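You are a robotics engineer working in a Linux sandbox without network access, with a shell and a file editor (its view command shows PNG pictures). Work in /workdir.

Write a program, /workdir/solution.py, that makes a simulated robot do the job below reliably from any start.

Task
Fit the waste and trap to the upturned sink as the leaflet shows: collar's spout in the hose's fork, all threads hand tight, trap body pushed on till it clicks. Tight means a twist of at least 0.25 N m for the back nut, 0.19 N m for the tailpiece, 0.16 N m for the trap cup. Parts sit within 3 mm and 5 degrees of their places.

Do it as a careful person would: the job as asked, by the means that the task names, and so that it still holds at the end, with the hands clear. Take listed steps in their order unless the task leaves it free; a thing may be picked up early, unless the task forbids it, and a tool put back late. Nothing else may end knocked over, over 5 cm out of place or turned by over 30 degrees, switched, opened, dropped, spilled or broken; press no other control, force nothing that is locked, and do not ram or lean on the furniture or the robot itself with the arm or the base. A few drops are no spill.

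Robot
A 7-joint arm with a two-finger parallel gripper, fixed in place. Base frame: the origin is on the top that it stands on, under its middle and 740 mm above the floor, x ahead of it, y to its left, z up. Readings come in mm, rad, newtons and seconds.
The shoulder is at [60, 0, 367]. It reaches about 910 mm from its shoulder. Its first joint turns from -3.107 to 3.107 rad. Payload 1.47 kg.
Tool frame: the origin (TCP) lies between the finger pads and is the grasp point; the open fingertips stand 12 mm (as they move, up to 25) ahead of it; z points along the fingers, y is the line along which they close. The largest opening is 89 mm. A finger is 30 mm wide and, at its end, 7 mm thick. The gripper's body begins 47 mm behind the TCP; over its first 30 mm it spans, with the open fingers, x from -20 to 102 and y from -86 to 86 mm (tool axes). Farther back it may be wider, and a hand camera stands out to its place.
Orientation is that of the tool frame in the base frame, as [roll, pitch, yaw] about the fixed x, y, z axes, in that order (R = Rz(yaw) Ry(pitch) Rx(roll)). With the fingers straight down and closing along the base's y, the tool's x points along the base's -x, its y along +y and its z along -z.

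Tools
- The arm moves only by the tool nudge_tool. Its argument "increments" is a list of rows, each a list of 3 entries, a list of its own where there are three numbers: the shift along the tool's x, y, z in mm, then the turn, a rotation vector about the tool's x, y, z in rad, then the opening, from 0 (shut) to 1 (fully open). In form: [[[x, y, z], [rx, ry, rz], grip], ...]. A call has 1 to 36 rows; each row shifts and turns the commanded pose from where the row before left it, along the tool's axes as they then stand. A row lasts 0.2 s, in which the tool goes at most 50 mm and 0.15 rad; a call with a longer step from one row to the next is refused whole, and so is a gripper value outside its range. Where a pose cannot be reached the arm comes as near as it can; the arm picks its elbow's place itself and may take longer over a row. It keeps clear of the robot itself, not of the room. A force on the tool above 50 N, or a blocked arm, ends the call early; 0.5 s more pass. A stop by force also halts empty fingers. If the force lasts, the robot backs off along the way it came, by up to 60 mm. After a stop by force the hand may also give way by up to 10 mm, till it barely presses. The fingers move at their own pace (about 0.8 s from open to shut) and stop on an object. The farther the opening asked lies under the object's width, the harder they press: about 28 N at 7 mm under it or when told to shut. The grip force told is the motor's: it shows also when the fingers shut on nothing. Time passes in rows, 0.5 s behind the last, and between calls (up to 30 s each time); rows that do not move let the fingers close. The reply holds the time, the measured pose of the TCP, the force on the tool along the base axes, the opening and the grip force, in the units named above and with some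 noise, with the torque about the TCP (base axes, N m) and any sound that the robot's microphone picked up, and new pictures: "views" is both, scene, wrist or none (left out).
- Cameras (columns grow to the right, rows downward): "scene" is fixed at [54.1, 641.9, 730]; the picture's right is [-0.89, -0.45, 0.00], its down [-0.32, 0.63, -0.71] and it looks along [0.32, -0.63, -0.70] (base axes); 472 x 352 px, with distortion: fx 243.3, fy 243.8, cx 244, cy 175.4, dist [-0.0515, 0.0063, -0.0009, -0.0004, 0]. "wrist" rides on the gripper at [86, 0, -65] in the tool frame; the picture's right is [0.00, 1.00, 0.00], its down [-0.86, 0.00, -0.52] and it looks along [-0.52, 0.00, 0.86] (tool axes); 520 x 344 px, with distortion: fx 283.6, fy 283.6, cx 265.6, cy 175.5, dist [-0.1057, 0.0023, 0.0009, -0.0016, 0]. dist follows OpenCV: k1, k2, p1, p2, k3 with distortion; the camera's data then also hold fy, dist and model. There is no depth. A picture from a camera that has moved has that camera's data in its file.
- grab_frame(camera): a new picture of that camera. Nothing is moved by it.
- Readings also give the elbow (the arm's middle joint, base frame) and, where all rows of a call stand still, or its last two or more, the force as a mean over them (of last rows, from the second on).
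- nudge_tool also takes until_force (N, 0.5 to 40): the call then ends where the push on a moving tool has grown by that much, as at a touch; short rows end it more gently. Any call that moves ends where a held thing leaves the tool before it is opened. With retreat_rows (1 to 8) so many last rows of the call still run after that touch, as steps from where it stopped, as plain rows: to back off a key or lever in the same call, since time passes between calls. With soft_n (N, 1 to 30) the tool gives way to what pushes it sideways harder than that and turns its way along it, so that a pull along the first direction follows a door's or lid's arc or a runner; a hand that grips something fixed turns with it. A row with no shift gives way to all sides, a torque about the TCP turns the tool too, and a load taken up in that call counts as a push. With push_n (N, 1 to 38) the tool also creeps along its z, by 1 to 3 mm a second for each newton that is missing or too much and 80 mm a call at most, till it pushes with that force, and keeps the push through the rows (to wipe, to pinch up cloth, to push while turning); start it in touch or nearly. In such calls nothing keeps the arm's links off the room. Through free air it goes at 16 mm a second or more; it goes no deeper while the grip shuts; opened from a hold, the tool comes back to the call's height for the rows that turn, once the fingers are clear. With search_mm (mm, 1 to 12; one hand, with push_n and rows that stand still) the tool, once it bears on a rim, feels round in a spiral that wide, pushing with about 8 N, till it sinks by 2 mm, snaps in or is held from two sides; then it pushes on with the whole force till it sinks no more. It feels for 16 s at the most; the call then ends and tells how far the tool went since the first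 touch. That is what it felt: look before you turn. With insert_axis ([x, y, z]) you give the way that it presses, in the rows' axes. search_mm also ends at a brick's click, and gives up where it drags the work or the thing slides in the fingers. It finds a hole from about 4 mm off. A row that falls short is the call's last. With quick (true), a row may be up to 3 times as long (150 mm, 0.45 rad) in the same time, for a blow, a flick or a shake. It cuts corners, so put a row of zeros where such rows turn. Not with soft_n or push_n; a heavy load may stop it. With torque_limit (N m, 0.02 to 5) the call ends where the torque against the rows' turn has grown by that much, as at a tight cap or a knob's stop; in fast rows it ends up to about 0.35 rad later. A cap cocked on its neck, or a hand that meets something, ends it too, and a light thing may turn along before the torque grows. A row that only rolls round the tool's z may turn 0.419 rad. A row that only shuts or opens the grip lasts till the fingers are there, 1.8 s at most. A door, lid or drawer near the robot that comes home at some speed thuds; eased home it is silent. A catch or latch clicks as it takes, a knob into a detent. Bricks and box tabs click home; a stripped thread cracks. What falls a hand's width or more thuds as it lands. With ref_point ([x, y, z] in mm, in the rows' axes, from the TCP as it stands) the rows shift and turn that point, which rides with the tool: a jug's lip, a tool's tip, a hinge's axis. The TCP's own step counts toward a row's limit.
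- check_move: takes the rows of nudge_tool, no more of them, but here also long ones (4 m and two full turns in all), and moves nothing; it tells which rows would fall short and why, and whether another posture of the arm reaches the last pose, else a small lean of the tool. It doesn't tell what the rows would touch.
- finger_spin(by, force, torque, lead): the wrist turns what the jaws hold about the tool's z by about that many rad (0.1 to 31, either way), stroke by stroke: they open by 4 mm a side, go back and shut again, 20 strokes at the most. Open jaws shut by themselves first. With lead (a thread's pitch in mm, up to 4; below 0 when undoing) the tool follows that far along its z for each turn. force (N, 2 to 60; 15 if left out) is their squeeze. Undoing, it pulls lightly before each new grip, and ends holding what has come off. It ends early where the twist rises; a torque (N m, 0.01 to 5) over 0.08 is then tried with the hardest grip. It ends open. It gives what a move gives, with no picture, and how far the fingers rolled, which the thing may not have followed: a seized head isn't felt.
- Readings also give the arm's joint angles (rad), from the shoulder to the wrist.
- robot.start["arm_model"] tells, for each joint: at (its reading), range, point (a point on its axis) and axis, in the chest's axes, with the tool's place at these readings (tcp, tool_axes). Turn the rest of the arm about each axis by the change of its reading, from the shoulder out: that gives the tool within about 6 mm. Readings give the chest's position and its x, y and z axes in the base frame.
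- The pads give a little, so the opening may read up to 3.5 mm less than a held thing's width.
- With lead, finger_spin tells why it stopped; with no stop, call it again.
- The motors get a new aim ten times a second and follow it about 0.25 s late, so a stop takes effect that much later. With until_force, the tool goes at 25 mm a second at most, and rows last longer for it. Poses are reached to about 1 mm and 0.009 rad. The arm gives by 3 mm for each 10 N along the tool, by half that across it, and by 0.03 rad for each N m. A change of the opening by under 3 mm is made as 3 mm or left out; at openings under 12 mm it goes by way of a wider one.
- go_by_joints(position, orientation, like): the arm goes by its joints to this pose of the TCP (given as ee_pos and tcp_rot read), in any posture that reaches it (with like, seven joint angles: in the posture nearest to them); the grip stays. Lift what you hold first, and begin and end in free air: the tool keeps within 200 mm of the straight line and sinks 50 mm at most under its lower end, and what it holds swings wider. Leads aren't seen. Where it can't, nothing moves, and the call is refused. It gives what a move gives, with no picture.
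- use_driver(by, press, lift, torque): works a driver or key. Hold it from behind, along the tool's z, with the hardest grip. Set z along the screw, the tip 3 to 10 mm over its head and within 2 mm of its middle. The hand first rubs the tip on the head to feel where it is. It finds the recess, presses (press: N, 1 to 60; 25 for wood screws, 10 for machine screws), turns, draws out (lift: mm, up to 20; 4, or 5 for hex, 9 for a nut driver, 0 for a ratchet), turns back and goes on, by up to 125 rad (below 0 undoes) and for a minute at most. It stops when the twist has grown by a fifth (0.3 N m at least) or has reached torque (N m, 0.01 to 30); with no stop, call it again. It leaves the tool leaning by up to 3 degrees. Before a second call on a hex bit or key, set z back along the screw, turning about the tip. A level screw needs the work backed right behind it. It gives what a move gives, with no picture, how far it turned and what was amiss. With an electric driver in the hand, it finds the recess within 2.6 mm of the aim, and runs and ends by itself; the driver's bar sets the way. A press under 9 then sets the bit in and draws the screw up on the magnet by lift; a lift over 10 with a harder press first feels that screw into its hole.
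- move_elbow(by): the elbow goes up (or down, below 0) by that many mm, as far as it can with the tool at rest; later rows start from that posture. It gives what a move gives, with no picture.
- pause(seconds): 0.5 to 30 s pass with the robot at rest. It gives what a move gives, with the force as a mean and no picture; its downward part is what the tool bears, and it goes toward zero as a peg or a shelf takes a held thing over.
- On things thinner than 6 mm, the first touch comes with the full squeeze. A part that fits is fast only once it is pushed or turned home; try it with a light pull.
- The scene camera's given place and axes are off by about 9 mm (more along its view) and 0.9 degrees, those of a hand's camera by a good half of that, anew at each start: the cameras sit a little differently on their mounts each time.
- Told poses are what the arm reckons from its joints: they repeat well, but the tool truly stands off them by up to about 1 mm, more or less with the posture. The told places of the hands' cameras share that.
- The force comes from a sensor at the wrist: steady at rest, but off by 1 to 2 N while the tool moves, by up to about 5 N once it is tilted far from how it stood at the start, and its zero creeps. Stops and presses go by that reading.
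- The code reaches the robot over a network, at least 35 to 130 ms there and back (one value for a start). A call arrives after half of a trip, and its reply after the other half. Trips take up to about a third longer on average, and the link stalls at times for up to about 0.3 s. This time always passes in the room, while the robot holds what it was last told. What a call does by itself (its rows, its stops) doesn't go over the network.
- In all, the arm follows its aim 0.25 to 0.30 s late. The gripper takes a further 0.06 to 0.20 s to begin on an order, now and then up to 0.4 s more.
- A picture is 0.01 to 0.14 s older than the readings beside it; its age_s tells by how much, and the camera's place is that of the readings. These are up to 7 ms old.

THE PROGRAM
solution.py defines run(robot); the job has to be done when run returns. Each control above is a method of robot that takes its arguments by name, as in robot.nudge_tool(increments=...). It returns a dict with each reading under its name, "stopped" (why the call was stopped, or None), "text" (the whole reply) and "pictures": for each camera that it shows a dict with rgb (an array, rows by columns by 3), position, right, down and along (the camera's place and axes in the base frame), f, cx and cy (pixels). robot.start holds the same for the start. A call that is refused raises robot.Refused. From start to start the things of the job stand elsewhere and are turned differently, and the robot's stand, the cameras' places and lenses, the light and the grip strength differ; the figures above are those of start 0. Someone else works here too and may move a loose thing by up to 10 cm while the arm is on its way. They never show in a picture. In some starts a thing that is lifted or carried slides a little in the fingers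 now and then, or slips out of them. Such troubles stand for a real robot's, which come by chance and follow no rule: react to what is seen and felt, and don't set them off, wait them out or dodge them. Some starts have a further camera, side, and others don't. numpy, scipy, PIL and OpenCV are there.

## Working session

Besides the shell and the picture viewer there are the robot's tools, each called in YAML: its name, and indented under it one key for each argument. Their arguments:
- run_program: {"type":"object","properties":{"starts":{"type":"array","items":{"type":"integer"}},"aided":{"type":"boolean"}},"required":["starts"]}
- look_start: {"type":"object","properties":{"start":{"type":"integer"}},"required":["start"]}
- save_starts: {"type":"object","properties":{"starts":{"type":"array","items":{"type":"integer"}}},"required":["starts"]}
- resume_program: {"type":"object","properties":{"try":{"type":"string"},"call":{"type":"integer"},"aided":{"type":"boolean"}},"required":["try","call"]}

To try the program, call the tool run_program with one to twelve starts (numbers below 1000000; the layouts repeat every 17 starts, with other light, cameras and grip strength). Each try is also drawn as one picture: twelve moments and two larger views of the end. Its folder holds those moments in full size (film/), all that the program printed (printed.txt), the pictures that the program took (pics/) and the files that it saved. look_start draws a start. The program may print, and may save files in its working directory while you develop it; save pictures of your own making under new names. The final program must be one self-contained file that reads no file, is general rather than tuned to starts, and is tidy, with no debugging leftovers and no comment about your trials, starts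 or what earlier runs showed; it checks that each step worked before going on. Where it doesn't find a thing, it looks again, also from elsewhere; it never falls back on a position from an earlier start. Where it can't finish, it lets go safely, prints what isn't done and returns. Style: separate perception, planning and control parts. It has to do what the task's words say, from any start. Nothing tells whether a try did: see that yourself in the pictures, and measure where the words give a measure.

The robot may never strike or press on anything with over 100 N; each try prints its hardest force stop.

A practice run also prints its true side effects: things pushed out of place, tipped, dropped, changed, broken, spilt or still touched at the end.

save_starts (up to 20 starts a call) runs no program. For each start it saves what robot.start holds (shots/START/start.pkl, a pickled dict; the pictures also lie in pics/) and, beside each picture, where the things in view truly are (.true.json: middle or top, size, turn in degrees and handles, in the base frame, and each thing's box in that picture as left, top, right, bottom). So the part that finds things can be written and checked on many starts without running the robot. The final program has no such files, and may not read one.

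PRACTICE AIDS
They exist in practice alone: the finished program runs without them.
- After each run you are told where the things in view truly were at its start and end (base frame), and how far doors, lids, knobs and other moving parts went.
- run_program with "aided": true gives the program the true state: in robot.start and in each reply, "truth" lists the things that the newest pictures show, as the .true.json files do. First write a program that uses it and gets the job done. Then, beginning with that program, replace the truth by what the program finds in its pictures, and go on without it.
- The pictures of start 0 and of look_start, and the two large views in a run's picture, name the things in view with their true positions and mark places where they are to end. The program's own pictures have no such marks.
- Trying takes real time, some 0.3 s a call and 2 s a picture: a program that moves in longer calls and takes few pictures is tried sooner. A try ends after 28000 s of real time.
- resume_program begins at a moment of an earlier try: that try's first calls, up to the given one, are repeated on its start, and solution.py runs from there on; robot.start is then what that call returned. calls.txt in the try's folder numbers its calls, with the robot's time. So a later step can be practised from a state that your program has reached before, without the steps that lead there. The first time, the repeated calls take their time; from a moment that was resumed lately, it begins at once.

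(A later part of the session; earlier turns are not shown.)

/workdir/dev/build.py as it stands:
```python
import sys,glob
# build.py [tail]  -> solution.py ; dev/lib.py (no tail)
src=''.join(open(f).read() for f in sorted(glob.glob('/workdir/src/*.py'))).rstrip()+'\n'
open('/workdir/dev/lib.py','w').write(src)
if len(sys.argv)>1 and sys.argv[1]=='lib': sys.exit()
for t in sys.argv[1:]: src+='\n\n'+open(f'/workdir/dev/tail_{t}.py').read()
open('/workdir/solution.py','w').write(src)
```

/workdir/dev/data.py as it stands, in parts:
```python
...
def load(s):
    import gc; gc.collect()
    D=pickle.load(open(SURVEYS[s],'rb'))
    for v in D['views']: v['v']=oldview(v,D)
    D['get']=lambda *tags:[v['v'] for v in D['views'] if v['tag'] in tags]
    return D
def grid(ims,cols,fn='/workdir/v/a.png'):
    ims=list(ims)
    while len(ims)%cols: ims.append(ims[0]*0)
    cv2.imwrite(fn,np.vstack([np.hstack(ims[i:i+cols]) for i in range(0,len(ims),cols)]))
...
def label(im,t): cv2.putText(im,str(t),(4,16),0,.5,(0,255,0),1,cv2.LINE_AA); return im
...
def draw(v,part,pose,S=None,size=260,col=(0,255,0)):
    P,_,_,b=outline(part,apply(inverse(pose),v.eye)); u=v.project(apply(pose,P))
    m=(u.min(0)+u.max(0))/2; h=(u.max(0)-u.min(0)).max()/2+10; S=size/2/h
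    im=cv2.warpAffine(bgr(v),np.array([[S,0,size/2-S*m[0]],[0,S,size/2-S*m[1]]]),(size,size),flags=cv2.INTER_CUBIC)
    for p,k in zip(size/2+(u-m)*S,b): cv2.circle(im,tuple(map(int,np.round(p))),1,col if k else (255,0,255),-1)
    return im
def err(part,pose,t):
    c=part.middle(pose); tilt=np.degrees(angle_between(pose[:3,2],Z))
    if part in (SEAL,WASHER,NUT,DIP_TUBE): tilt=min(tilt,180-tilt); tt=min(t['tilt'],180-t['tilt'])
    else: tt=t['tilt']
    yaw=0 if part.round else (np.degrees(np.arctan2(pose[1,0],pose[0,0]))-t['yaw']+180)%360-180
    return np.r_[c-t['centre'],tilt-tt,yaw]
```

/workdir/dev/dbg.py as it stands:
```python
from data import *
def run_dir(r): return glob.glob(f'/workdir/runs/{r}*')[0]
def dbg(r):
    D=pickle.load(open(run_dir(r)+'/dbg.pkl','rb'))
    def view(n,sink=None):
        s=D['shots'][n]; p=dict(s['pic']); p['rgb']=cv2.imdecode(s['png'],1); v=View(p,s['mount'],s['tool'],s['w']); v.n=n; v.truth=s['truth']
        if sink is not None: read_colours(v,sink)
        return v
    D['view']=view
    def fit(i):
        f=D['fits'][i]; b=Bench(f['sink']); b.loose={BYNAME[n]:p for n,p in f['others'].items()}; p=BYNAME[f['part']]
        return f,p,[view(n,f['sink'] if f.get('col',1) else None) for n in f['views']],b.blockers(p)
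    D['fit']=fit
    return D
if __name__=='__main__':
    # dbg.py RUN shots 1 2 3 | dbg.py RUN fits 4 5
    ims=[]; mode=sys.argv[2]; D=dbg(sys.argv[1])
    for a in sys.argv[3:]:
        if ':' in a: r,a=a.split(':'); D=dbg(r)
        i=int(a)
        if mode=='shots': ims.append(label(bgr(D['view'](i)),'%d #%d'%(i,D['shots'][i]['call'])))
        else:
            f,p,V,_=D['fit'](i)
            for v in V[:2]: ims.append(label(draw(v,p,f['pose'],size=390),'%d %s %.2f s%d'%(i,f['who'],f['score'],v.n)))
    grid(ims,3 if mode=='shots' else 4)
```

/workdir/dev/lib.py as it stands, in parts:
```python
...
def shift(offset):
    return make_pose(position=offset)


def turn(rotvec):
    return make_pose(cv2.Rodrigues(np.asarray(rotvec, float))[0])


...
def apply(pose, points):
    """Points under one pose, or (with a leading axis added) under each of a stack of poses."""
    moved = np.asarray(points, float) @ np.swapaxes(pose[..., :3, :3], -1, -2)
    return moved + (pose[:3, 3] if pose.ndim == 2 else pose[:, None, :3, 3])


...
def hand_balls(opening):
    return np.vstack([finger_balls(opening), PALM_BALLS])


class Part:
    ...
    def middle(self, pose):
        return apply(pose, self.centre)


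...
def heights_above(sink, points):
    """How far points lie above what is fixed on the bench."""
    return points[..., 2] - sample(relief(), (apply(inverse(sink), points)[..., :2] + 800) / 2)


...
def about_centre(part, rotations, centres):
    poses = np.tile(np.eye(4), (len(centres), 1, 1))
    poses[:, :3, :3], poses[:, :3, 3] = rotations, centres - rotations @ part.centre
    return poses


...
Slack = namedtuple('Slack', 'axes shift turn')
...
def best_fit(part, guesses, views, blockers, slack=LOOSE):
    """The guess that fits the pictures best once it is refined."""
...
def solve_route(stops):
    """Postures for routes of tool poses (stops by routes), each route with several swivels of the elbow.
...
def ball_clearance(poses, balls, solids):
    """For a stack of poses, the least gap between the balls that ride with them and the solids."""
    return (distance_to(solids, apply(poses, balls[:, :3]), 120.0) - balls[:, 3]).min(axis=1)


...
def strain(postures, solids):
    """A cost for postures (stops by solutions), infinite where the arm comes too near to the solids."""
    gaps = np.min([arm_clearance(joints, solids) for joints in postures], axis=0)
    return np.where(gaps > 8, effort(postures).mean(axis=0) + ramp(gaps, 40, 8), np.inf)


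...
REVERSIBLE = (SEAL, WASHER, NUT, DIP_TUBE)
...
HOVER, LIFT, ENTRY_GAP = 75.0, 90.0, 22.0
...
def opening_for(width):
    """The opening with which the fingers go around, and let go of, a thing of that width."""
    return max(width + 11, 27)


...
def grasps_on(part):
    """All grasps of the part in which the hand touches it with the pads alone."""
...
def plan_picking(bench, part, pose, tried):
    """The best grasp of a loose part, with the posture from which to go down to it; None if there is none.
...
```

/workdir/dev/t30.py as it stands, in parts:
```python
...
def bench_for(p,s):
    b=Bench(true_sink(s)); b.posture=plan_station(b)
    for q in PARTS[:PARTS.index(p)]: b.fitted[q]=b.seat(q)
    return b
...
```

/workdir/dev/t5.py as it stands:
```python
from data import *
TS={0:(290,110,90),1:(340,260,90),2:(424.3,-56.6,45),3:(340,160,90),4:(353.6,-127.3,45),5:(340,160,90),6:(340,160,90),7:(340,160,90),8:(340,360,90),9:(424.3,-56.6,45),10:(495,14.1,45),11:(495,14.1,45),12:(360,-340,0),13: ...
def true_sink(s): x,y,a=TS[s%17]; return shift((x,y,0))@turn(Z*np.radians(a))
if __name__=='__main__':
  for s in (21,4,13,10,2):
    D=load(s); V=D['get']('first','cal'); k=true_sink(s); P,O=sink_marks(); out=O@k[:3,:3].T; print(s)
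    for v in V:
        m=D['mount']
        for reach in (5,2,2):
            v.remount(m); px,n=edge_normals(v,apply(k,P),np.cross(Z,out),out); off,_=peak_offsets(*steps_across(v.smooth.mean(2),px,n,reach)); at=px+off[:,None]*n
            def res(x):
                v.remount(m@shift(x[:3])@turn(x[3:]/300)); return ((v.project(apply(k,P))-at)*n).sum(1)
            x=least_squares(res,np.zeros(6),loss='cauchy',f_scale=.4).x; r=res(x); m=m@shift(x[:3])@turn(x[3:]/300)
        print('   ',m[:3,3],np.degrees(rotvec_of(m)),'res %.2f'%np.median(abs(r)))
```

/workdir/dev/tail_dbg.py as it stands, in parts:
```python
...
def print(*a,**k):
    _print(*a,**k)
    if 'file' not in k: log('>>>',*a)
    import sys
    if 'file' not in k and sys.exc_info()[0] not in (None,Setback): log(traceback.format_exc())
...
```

```bash
cd /workdir; for r in 036_start19 036_start32; do echo == $r; grep -v "  twist" runs/$r/log.txt | grep -v "   #" | cut -c1-190 | head -120; done
```

```text
== 036_start19
    6 cal [423.17, -58.38] 45.01 [ -0.3   2.8 -20.8] [-0.37, -0.08, -0.05] [1.0]
   24 cal [424.19, -56.19] 45.27 [  1.6   5.8 -18.4] [-0.18, -0.29, -0.28] [1.0, 1.0, 1.0, 1.0]
   37 cal [424.1, -56.15] 45.47 [  1.2   5.9 -17.6] [-0.12, -0.17, -0.45] [1.0, 1.0, 1.0, 1.0, 1.0, 1.0, 0.96, 1.0]
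   62   0:survey+ trap body 0.26 err [ 1.2 -0.7 -0.3] tilt 90.7/91 yaw -34.0/-34.0 true [719.0, -4.0, 35.0] (8 guesses, 2.7s)
   62   1:survey+ trap cup 0.31 err [-1.2 -0.6  0.2] tilt 20.9/21 true [572.0, 302.0, 34.0] (2 guesses, 0.5s)
   62   2:survey+ dip tube 0.23 err [-0.5 -1.4  0.4] tilt 0.9/0 true [514.0, 193.0, 36.0] (2 guesses, 0.6s)
   89   3:survey+ tailpiece 0.24 err [0.2 0.2 1.6] tilt 0.4/0 true [125.0, -294.0, 51.0] moved [-1.5 -0.7 -2.8] [ 1.1  4.8 -0. ]
   89   4:survey+ overflow collar 0.21 err [0.1 0.9 1.1] tilt 1.4/0 yaw -71.9/-73.0 true [192.0, -379.0, 29.0] (5 guesses, 1.7s)
   89   5:survey+ back nut 0.21 err [-0.7  0.3  1.6] tilt 1.2/0 true [162.0, -198.0, 25.0] moved [ 0.1  0.2 -1.9] [-2.  -1.4  0.1]
   89   6:survey+ fibre washer 0.35 err [-0.7  1.2  0.1] tilt 4.0/0 true [294.0, -350.0, 28.0] moved [-0.3  0.4 -0.9] [1.  1.1 0.2]
   89   7:survey+ waste seal 0.20 err [-0.3  0.4  0.5] tilt 1.9/0 true [230.0, -286.0, 30.0] moved [ 0.1 -0.5  0.9] [-1.9 -0.8 -0. ]
  108   8:examine waste seal 0.36 err [0.5 0.2 0.6] tilt 0.5/0 true [230.0, -286.0, 30.0] moved [ 0.8 -0.2  0.1] [-1.4  1.2 -0. ]
  108 PICK #50 waste seal final True w 11.5 gc 0.0 lean 0 tilt 0 cost 0.7 [-1.1  0.   0.   2.7 -0.   0.4 -0.4] 0.5s
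  114   9:recheck waste seal 0.25 err [0.5 0.2 0.7] tilt 0.2/0 true [230.0, -286.0, 30.0] moved [-0.   0.   0.1] [-0.1 -0.5 -0. ]
  126   10:in_hand waste seal 0.21 err [-0.3  0.8  1.3] tilt 0.7/0 true [231.0, -286.0, 120.0] moved [ 0.3 -0.2 -0.8] [ 0.6 -0.1  0. ]
  126 PLACE #60 (None, array([-0.2, -0.2,  0. ,  2.5, -0. ,  0.8,  0.1]), np.float64(0.7))
  136 DROP waste seal [-94.9 -14.2 242. ]
  137 >>> waste seal: let go for a test
  156   11:survey_sink+ waste seal 0.21 err [-0.2 -0.7 -3.4] tilt 9.6/0 true [332.0, -146.0, 136.0] moved [-0.  -0.3 -2.4] [-8.9  5.7  0.2]
  164   12:examine waste seal 0.09 err [-0.8  0.7 -2.3] tilt 6.8/0 true [332.0, -146.0, 136.0] moved [-0.6  1.4  1.1] [ 9.5  0.3 -1.2]
  164   13:examine+ waste seal -1.00  (0 guesses, 0.0s)
  164   14:examine+ waste seal -1.00  (0 guesses, 0.0s)
  177   15:survey_sink+ waste seal 0.21 err [-0.4 -0.5 -2.9] tilt 9.4/0 true [332.0, -146.0, 136.0] moved [ 0.3 -0.3 -1.9] [-6.8  5.7 -0.1]
  185   16:examine waste seal 0.08 err [-0.7  0.7 -2.3] tilt 6.9/0 true [332.0, -146.0, 136.0] moved [-0.3  1.2  0.6] [10.   0.5 -1.2]
  185   17:examine+ waste seal -1.00  (0 guesses, 0.0s)
  185   18:examine+ waste seal -1.00  (0 guesses, 0.0s)
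  201   19:survey+ waste seal -0.13 err [-124.3   92.4 -110.8] tilt 42.7/0 true [332.0, -146.0, 136.0] (8 guesses, 1.4s)
  201   20:survey+ waste seal -0.14 err [-119.    97.   -78.5] tilt 43.0/0 true [332.0, -146.0, 136.0] (8 guesses, 1.0s)
  240   21:survey+ waste seal 0.16 err [-498.5  267.  -114.4] tilt 68.4/0 true [332.0, -146.0, 136.0] (6 guesses, 0.6s)
  248 >>> waste seal: there is no free way for the arm
  256 >>> waste seal: there is no free way for the arm
  266 >>> waste seal: there is no free way for the arm
  274 >>> waste seal: there is no free way for the arm
  283 >>> waste seal: there is no free way for the arm
  293 >>> waste seal: there is no free way for the arm
  302 >>> waste seal: there is no free way for the arm
  310 >>> waste seal: there is no free way for the arm
  319 >>> waste seal: there is no free way for the arm
  328 >>> waste seal: there is no free way for the arm
  337 >>> waste seal: there is no free way for the arm
  346 >>> waste seal: there is no free way for the arm
  355 >>> waste seal: there is no free way for the arm
  362 >>> not done: waste seal, overflow collar, fibre washer, back nut, tailpiece, trap body, dip tube, trap cup
== 036_start32
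    6 cal [336.98, 113.12] 90.28 [-0.2  0.  -5.5] [0.13, 0.16, 0.0] [1.0]
   18 cal [340.25, 109.87] 90.57 [-2.6  3.3 -4.3] [-0.14, 0.63, -0.15] [1.0, 1.0, 1.0, 1.0]
   31 cal [340.34, 110.06] 90.98 [-3.1  3.7 -3.4] [-0.0, 0.84, -0.57] [1.0, 1.0, 1.0, 1.0, 1.0, 1.0, 0.95, 1.0]
   55   0:survey+ trap body 0.18 err [ 0.5 -0.  -0.9] tilt 91.2/90 yaw -53.3/-54.0 true [407.0, 491.0, 43.0] (8 guesses, 2.6s)
   55   1:survey+ trap cup 0.23 err [ 3.1 -3.   1.1] tilt 22.6/23 true [227.0, 350.0, 34.0] (5 guesses, 1.1s)
   55   2:survey+ dip tube 0.17 err [ 2.  -3.5 -0.9] tilt 67.8/66 true [276.0, 351.0, 26.0] (4 guesses, 0.9s)
   84   3:survey+ tailpiece 0.13 err [ 0.4 -1.2  1.5] tilt 3.1/0 true [281.0, -282.0, 51.0] moved [-0.3  0.5 -2.7] [-2.6  0.1  0. ]
   84   4:survey+ overflow collar 0.13 err [1.2 0.9 2.2] tilt 0.6/0 yaw -110.7/-112.0 true [388.0, -314.0, 29.0] (8 guesses, 1.7s)
   84   5:survey+ back nut 0.15 err [-1.2 -1.8  1.6] tilt 26.6/26 true [227.0, -147.0, 19.0] moved [ 0.4  0.7 -2.2] [ 2.1  2.1 -0.1]
   84   6:survey+ fibre washer 0.23 err [-1.   0.3  2.2] tilt 9.8/11 true [443.0, -203.0, 25.0] moved [-0.6 -0.2 -0.9] [-2.4 -0.5 -0.3]
   84   7:survey+ waste seal 0.12 err [-1.6 -1.3  1.4] tilt 1.8/0 true [365.0, -190.0, 30.0] moved [-0.8  0.1 -0.2] [0.8 1.3 0. ]
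   84   8:survey+ tailpiece 0.14 err [ 0.3 -1.3  1.6] tilt 3.2/0 true [281.0, -282.0, 51.0] (2 guesses, 0.7s)
   84   9:survey+ overflow collar 0.13 err [1.3 0.9 2.1] tilt 0.7/0 yaw -110.7/-112.0 true [388.0, -314.0, 29.0] (6 guesses, 1.5s)
   84   10:survey+ waste seal 0.12 err [-1.6 -1.4  1.4] tilt 1.5/0 true [365.0, -190.0, 30.0] moved [-0.5 -0.2  0.4] [2.4 1.7 0.1]
  110   11:examine waste seal 0.39 err [ 0.2 -0.4  0. ] tilt 0.7/0 true [365.0, -190.0, 30.0] moved [ 1.8  0.9 -1.4] [-1.1  0.5  0. ]
  110 PICK #48 waste seal final True w 11.5 gc 0.0 lean 0 tilt 1 cost 0.8 [-0.5  0.1  0.   2.7  0.   0.4 -0.4] 0.5s
  116   12:recheck waste seal 0.34 err [ 0.7 -0.5  0.2] tilt 0.7/0 true [365.0, -190.0, 30.0] moved [ 0.4 -0.   0.2] [-0.   0.1  0. ]
  128   13:in_hand waste seal 0.18 err [ 1.3 -0.1  1.1] tilt 1.9/2 true [365.0, -191.0, 121.0] moved [ 1.1  0.1 -1.9] [-2.1  0.4  0. ]
  128   14:in_hand waste seal 0.18 err [ 1.2 -0.1  1.1] tilt 2.1/2 true [365.0, -191.0, 121.0] (24 guesses, 1.1s)
  128 PLACE #58 (None, array([ 0.4, -0.4, -0. ,  2.7,  0. ,  0.8,  0.9]), np.float64(0.9))
  139 DROP waste seal [  9.5 -11.1 244.1]
  141 >>> waste seal: let go for a test
  154   15:inspect waste seal -0.05 err [-15.5  70.4   5.1] tilt 0.1/0 true [358.0, 24.0, 136.0] moved [-0.  -4.2 -0.9] [0.6 0.1 0. ]
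  154   16:inspect waste seal 0.00 err [-14.5  75.8  69.2] tilt 5.7/0 true [358.0, 24.0, 136.0] (12 guesses, 1.1s)
  162   17:examine waste seal -0.19 err [-13.1  72.4   6.1] tilt 22.0/0 true [358.0, 24.0, 136.0] moved [ 2.4 -2.1  0.1] [-13.8 -16.6   0.1]
  162   18:examine+ waste seal -0.10 err [139.  133.3 -95.8] tilt 60.1/0 true [358.0, 24.0, 136.0] (8 guesses, 0.4s)
  162   19:examine+ waste seal -0.10 err [142.6 150.3 -96.1] tilt 67.6/0 true [358.0, 24.0, 136.0] (8 guesses, 0.4s)
  177   20:survey_sink+ waste seal 0.11 err [ 1.6 -1.1  1.5] tilt 1.1/0 true [358.0, 24.0, 136.0] moved [0.3 1.5 1.8] [-0.9 -3.   0.1]
  177   21:survey_sink+ waste seal 0.11 err [ 1.6 -1.1  1.6] tilt 1.0/0 true [358.0, 24.0, 136.0] moved [1.2 2.1 1.3] [-1.7 -3.5  0.1]
  187   22:examine waste seal 0.11 err [ 0.8 -1.   1.5] tilt 0.9/0 true [358.0, 24.0, 136.0] moved [-0.8  0.1 -0.1] [1.8 0.5 0. ]
  187 PICK #89 waste seal final True w 11.5 gc 0.0 lean 0 tilt 1 cost 1.8 [ 0.1 -0.4 -0.   2.7  0.   0.8  1.2] 0.6s
  192   23:recheck waste seal 0.14 err [ 0.1 -0.8  1. ] tilt 0.5/0 true [358.0, 24.0, 136.0] moved [-0.7  0.2 -0.5] [-1.2 -0.3 -0. ]
  204   24:in_hand waste seal 0.19 err [ 0.7 -0.8  0.5] tilt 0.7/0 true [357.0, 24.0, 227.0] moved [ 0.2  0.2 -0.1] [-0.2 -1.3  0. ]
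  204 PLACE #99 (None, array([ 0.4, -0.4,  0. ,  2.7, -0. ,  0.8,  1.2]), np.float64(0.8))
  209   25:in_hand waste seal 0.14 err [ 0.5 -0.3  1.3] tilt 0.7/0 true [340.0, 111.0, 222.0] moved [ 0.1 -0.  -0.2] [-0.2  0.8 -0. ]
  209   26:in_hand waste seal 0.14 err [ 0.4 -0.3  1.2] tilt 0.7/0 true [340.0, 111.0, 222.0] (24 guesses, 1.0s)
  226   27:inspect waste seal 0.25 err [0.4 0.2 0.7] tilt 0.1/0 true [340.0, 109.0, 142.0] moved [ 0.  -0.8  0.7] [ 0.1  0.  -0. ]
  226 >>> waste seal: fitted
  235   28:examine overflow collar 0.27 err [ 0.3 -0.1  0.4] tilt 0.8/0 yaw -110.5/-112.0 true [388.0, -314.0, 29.0] moved [-1.  -1.  -1.7] [-1.2  0.9  0.2]
  235 PICK #119 overflow collar final True w 57 gc 0.0 lean 0 tilt 1 cost 0.3 [-0.7  0.3 -0.   2.3 -0.   0.5  1.5] 1.1s
  245   29:recheck overflow collar 0.17 err [ 0.5 -0.   0.6] tilt 0.4/0 yaw -110.5/-112.0 true [388.0, -314.0, 29.0] moved [0.2 0.1 0.2] [ 0.9 -0.2  0.1]
  257   30:in_hand overflow collar 0.24 err [-0.1  0.1  1.3] tilt 0.5/0 yaw -110.0/-111.0 true [388.0, -314.0, 119.0] moved [ 0.6  0.2 -0.7] [ 0.7 -0.1 -0.4]
  257 PLACE #130 (None, array([ 0.4, -0.5,  0. ,  2.8, -0. ,  0.9, -0.9]), np.float64(0.2))
  265 DROP overflow collar [-224.9  -24.   233.3]
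  267 >>> overflow collar: let go for a test
  285   31:survey+ overflow collar 0.14 err [ 0.7 -0.2  3.7] tilt 10.9/10 yaw 140.1/140.0 true [419.0, -160.0, 31.0] (8 guesses, 2.1s)
  285   32:survey+ overflow collar 0.14 err [0.7 0.1 2.8] tilt 10.6/10 yaw 140.1/140.0 true [419.0, -160.0, 31.0] (8 guesses, 1.9s)
  297   33:examine overflow collar 0.29 err [ 0.2 -0.2  0.3] tilt 9.5/10 yaw 141.0/140.0 true [419.0, -160.0, 31.0] moved [-0.5 -0.3 -2.5] [0.  1.2 0.7]
  297 PICK #152 overflow collar final True w 57 gc 0.0 lean 0 tilt 10 cost 0.7 [-0.4  0.1 -0.   2.7 -0.   0.2 -0.2] 1.4s
  304   34:recheck overflow collar 0.26 err [ 0.2 -0.1  0.8] tilt 9.2/10 yaw 141.1/140.0 true [419.0, -160.0, 31.0] moved [0.  0.1 0.4] [0.1 0.4 0.1]
  315   35:in_hand overflow collar 0.23 err [ 0.6 -0.7  0.8] tilt 8.7/9 yaw 141.2/140.0 true [418.0, -159.0, 121.0] moved [-0.1 -0.   0.4] [-0.2 -0.3  0.3]
  315 PLACE #162 (None, array([ 0.4, -0.5,  0. ,  2.7, -0. ,  0.9,  1.4]), np.float64(0.2))
  328   36:in_hand overflow collar 0.22 err [-0.3 -0.5  0.2] tilt 0.3/1 yaw 90.9/90.0 true [341.0, 124.0, 230.0] moved [-0.1  0.  -0. ] [0.2 0.  0.1]
  348   37:inspect overflow collar 0.23 err [ 0.   0.1 -0.8] tilt 0.1/0 yaw 90.8/90.0 true [341.0, 123.0, 157.0] moved [ 0.2 -0.  -1.9] [ 0.2 -0.2 -0.1]
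  348 >>> overflow collar: fitted
  357   38:examine fibre washer -0.14 err [-3.6 12.2  8.7] tilt 16.4/9 true [444.0, -216.0, 24.0] moved [-1.5 -1.1  5.5] [-16.3   7.   -2.7]
  357   39:examine+ fibre washer 0.40 err [ 0.6 -0.6  0.8] tilt 7.9/9 true [444.0, -216.0, 24.0] moved [-0.   0.5  0.3] [-0.7 -0.2 -0.1]
  357 PICK #187 fibre washer final True w 57 gc 0.0 lean 0 tilt 8 cost 1.5 [-0.5  0.3  0.   2.5  0.3  0.3  2.2] 1.0s
  368   40:recheck fibre washer 0.35 err [-0.1 -0.6  1.1] tilt 8.7/9 true [444.0, -216.0, 24.0] moved [-0.7 -0.   0.3] [ 0.3 -0.8  0. ]
  379   41:in_hand fibre washer 0.21 err [0.7 0.3 0.3] tilt 10.3/9 true [443.0, -217.0, 114.0] moved [-0.2  0.1  0.7] [-0.3 -1.3 -0.2]
  379 PLACE #198 (None, array([ 0.4, -0.5,  0. ,  2.8, -0. ,  0.8,  1.2]), np.float64(0.4))
  387 DROP fibre washer [-139.1  -39.7  232.7]
  388 >>> fibre washer: let go for a test
  408   42:survey_sink+ fibre washer 0.18 err [5.4 1.9 4.1] tilt 14.3/22 true [429.0, -125.0, 12.0] (2 guesses, 0.3s)
  420   43:examine fibre washer 0.32 err [ 0.4 -0.8  0.8] tilt 22.3/22 true [429.0, -125.0, 12.0] moved [-5.  -2.7 -3.3] [-8.   0.  -0.2]
  420 PICK #222 fibre washer None None 0.2s
  420 >>> fibre washer: the hand cannot get at it
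  435   44:examine fibre washer 0.36 err [ 0.3 -0.7  1.1] tilt 22.4/22 true [429.0, -125.0, 12.0] moved [-0.1  0.2  0.2] [-0.  -0.3  0.2]
  435 PICK #232 fibre washer None None 0.2s
  435 >>> fibre washer: the hand cannot get at it
  450   45:examine fibre washer 0.36 err [ 0.4 -0.9  1. ] tilt 22.1/22 true [429.0, -125.0, 12.0] moved [ 0.1 -0.2 -0.1] [ 0.2  0.4 -0.2]
  450 PICK #242 fibre washer None None 0.2s
  450 >>> fibre washer: the hand cannot get at it
  464   46:examine fibre washer 0.36 err [ 0.3 -0.9  0.6] tilt 22.2/22 true [429.0, -125.0, 12.0] moved [-0.1 -0.  -0.4] [-0.   0.3 -0.1]
  464 PICK #251 fibre washer None None 0.2s
  464 >>> fibre washer: the hand cannot get at it
  478   47:examine fibre washer 0.35 err [ 0.3 -0.9  1.1] tilt 22.4/22 true [429.0, -125.0, 12.0] moved [-0.   0.   0.5] [-0.3 -0.1 -0.1]
  478 PICK #260 fibre washer None None 0.2s
  478 >>> fibre washer: the hand cannot get at it
  492   48:examine fibre washer 0.35 err [ 0.4 -1.   0.7] tilt 22.2/22 true [429.0, -125.0, 12.0] moved [ 0.1 -0.1 -0.4] [ 0.2 -0.2 -0. ]
  492 PICK #269 fibre washer None None 0.2s
  492 >>> fibre washer: the hand cannot get at it
  506   49:examine fibre washer 0.37 err [ 0.2 -0.8  0.8] tilt 22.2/22 true [429.0, -125.0, 12.0] moved [-0.2  0.2  0.1] [-0.  -0.3 -0. ]
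  506 PICK #279 fibre washer None None 0.2s
  506 >>> fibre washer: the hand cannot get at it
  521   50:examine fibre washer 0.35 err [ 0.4 -0.9  0.9] tilt 22.4/22 true [429.0, -125.0, 12.0] moved [ 0.2 -0.1  0.1] [-0.2  0.4 -0.3]
  521 PICK #289 fibre washer None None 0.2s
  521 >>> fibre washer: the hand cannot get at it
  536   51:examine fibre washer 0.37 err [ 0.4 -0.6  0.7] tilt 22.1/22 true [429.0, -125.0, 12.0] moved [ 0.1  0.3 -0.2] [ 0.4 -0.1 -0.2]
  536 PICK #299 fibre washer None None 0.2s
  536 >>> fibre washer: the hand cannot get at it
  550   52:examine fibre washer 0.37 err [ 0.5 -0.6  1. ] tilt 22.3/22 true [429.0, -125.0, 12.0] moved [ 0.1 -0.   0.4] [-0.2 -0.1 -0.1]
  550 PICK #308 fibre washer None None 0.2s
  550 >>> fibre washer: the hand cannot get at it
  564   53:examine fibre washer 0.35 err [ 0.5 -0.9  1. ] tilt 22.6/22 true [429.0, -125.0, 12.0] moved [ 0.  -0.2 -0. ] [-0.3  0.  -0.2]
  564 PICK #317 fibre washer None None 0.3s
  564 >>> fibre washer: the hand cannot get at it
  579   54:examine fibre washer 0.37 err [ 0.5 -0.9  1.2] tilt 22.3/22 true [429.0, -125.0, 12.0] moved [ 0.  -0.   0.2] [ 0.2 -0.6  0.1]
  579 PICK #327 fibre washer None None 0.3s
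  579 >>> fibre washer: the hand cannot get at it
  594   55:examine fibre washer 0.37 err [ 0.5 -0.8  1.1] tilt 22.6/22 true [429.0, -125.0, 12.0] moved [-0.1  0.1 -0.1] [-0.3  0.2 -0.1]
  594 PICK #337 fibre washer None None 0.2s
  594 >>> fibre washer: the hand cannot get at it
  600 >>> not done: fibre washer, back nut, tailpiece, trap body, dip tube, trap cup
```

```bash
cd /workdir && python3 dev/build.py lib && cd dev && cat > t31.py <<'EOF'
# why is a dropped part out of reach?  t31.py SEED
from t30 import *
def why(b,part,pose):
    flip = shift(part.centre) @ turn(X * np.pi) @ shift(-part.centre)
    options = [(option, grasp) for option in [pose] + [pose @ flip] * (part in REVERSIBLE) for grasp in grasps_on(part) if (option @ grasp.pose)[2, 2] < -0.15]
    if not options: return 'no options'
    tools = np.array([option @ grasp.pose for option, grasp in options]); widths = np.array([grasp.width for _, grasp in options])
    solids, gaps = b.solids(part), np.zeros(len(options))
    for width in set(widths):
        some, balls = tools[widths == width], hand_balls(opening_for(width))
        way = [some @ shift(-Z * back) for back in (0, 12, 35, HOVER)] + [shift(Z * up) @ some for up in (20, 55)]
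        gaps[widths == width] = np.min([ball_clearance(step, balls, solids) for step in way], axis=0)
    free=np.flatnonzero(gaps>.2)
    if not len(free): return 'n %d best gap %.1f'%(len(options),gaps.max())
    postures, routes = solve_route([tools[free] @ shift(-Z * HOVER), tools[free], shift(Z * LIFT) @ tools[free]])
    return 'n %d free %d reached %d clear %d'%(len(options),len(free),len(set(routes)),len(set(routes[np.isfinite(strain(postures,solids))])) if len(routes) else 0)
if __name__=='__main__':
  for seed in sys.argv[1:]:
    C=pickle.load(open('/workdir/v/drops%s.pkl'%seed,'rb')); bad=[]
    for i,(n,s,pose) in enumerate(C):
        p=BYNAME[n]; b=bench_for(p,s); b.loose[p]=b.sink@pose
        if plan_picking(b,p,b.loose[p],[]) is None: bad.append(i); print(i,n,s,p.middle(pose).round(),'axis',pose[:3,2].round(1),why(b,p,b.loose[p]),flush=True)
    print(bad)
EOF
export OMP_NUM_THREADS=1; (python3 t31.py 1 > ../v/o1.txt &  python3 t31.py 2 > ../v/o2.txt; wait); cat ../v/o1.txt ../v/o2.txt
```

```text
8 waste seal 4 [-236.  -48.   13.] axis [0.4 0.  0.9] n 96 best gap -10.9
26 fibre washer 0 [-115.   12.  135.] axis [-0.  0.  1.] n 216 free 72 reached 0 clear 0
30 dip tube 5 [ 87.   7. 204.] axis [0. 0. 1.] n 624 best gap -1.0
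33 overflow collar 6 [-226.   89.   20.] axis [-0.4 -0.2  0.9] n 144 free 2 reached 0 clear 0
34 fibre washer 16 [-236.  -51.   12.] axis [ 0.4 -0.   0.9] n 216 best gap -6.5
55 trap cup 11 [258.  -7.  46.] axis [-0.1  0.  -1. ] n 76 best gap -10.0
60 tailpiece 4 [-190. -125.   43.] axis [ 0.7 -0.7 -0.1] n 244 best gap -1.3
72 waste seal 12 [-246.   35.   16.] axis [0.4 0.  0.9] n 96 best gap -15.6
87 trap cup 6 [227. -97.  33.] axis [-0.4  0.  -0.9] n 100 best gap -14.2
98 fibre washer 10 [-253.  -27.   17.] axis [0.5 0.  0.9] n 216 best gap -13.6
104 waste seal 11 [-285. -131.   25.] axis [-0.  -0.2  1. ] n 96 best gap -0.1
108 tailpiece 9 [-307.  162.   25.] axis [-0.1  1.  -0.2] n 232 best gap -7.6
110 dip tube 7 [226. 106.  13.] axis [-0.2 -1.  -0. ] n 568 best gap -0.9
111 trap cup 0 [ 81. -10. 193.] axis [-0.  0. -1.] n 96 free 18 reached 18 clear 14
112 waste seal 2 [-234.  125.   12.] axis [0.3 0.1 1. ] n 96 best gap -0.6
[8, 26, 30, 33, 34, 55, 60, 72, 87, 98, 104, 108, 110, 111, 112]
4 tailpiece 4 [-304. -131.   55.] axis [-0.3  0.1 -1. ] n 92 free 13 reached 9 clear 9
18 fibre washer 3 [-226.   42.   11.] axis [-0.3 -0.   0.9] n 216 best gap -3.2
23 trap cup 7 [ 63. -49. 158.] axis [ 0. -0. -1.] n 96 best gap -0.2
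31 trap cup 14 [225. -88.  35.] axis [-0.9 -0.  -0.4] n 188 free 2 reached 0 clear 0
42 fibre washer 14 [-215.  104.   14.] axis [-0.4 -0.   0.9] n 216 best gap -6.1
47 trap cup 14 [231. -81.  33.] axis [-0.4 -0.  -0.9] n 104 best gap -15.4
48 waste seal 0 [-122.   86.  136.] axis [-0. -0.  1.] n 96 free 64 reached 0 clear 0
50 fibre washer 16 [-228.   21.   19.] axis [-0.4  0.5  0.8] n 216 free 2 reached 0 clear 0
52 tailpiece 0 [-271.  -88.   54.] axis [-0.1 -0.2 -1. ] n 88 free 16 reached 16 clear 16
57 overflow collar 10 [-233.   64.   20.] axis [ 0.4 -0.1  0.9] n 144 best gap 0.1
58 fibre washer 3 [-226.   33.   17.] axis [-0.4  0.4  0.8] n 216 best gap 0.2
59 back nut 1 [-222.   45.   17.] axis [-0.4 -0.   0.9] n 240 best gap -2.1
66 fibre washer 13 [-150.   70.  135.] axis [ 0. -0.  1.] n 216 free 72 reached 0 clear 0
72 waste seal 5 [-281. -131.   26.] axis [-0.  -0.2  1. ] n 96 best gap -0.5
80 waste seal 3 [-239. -120.   14.] axis [ 0.4 -0.   0.9] n 96 best gap -9.0
88 waste seal 3 [-159.   95.  136.] axis [0. 0. 1.] n 96 free 88 reached 0 clear 0
104 waste seal 15 [-219.   -2.   19.] axis [-0.6 -0.1  0.8] n 96 best gap -6.2
106 fibre washer 8 [-226.  -49.   11.] axis [-0.3  0.   0.9] n 216 best gap -3.6
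111 trap cup 15 [228.  42.  33.] axis [-0.4 -0.  -0.9] n 100 best gap -21.9
114 fibre washer 16 [-200.   44.   20.] axis [-0.3  0.   1. ] n 216 best gap -0.6
[4, 18, 23, 31, 42, 47, 48, 50, 52, 57, 58, 59, 66, 72, 80, 88, 104, 106, 111, 114]
```

```bash
cd /workdir/dev && export OMP_NUM_THREADS=1 && cat > t32.py <<'EOF'
from dbg import *
ims=[]
for r,ids in (('036_start19',(12,16)),('036_start32',(22,23))):
    D=dbg(r)
    for i in ids:
        f,p,V,bl=D['fit'](i); pose=f['pose']; m=p.middle(pose)
        flat=about_centre(p,np.eye(3)[None],m[None])[0]; flat=shift(-Z*heights_above(f['sink'],apply(flat,p.hull)).min())@flat
        s=best_fit(p,[flat],V,bl,Slack(np.eye(3),(5,5,1),(.01,.01,.5)))
        T=[t for v in V for t in v.truth or [] if t['name']==p.name][-1]
        print(r,i,round(f['score'],2),round(s.score,2),err(p,s.pose,T))
        for v in V[:1]: ims+= [label(draw(v,p,pose,size=390),'free'),label(draw(v,p,s.pose,size=390),'flat')]
grid(ims,4)
EOF
python3 t32.py
```

```text
036_start19 12 0.09 0.11 [-0.73  0.68  0.    0.15  0.  ]
036_start19 16 0.08 0.11 [-0.65  0.8   0.08  0.18  0.  ]
036_start32 22 0.11 0.11 [-0.15 -1.06  0.4   0.11  0.  ]
036_start32 23 0.14 0.15 [-0.28 -0.38  0.03  0.03  0.  ]
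```

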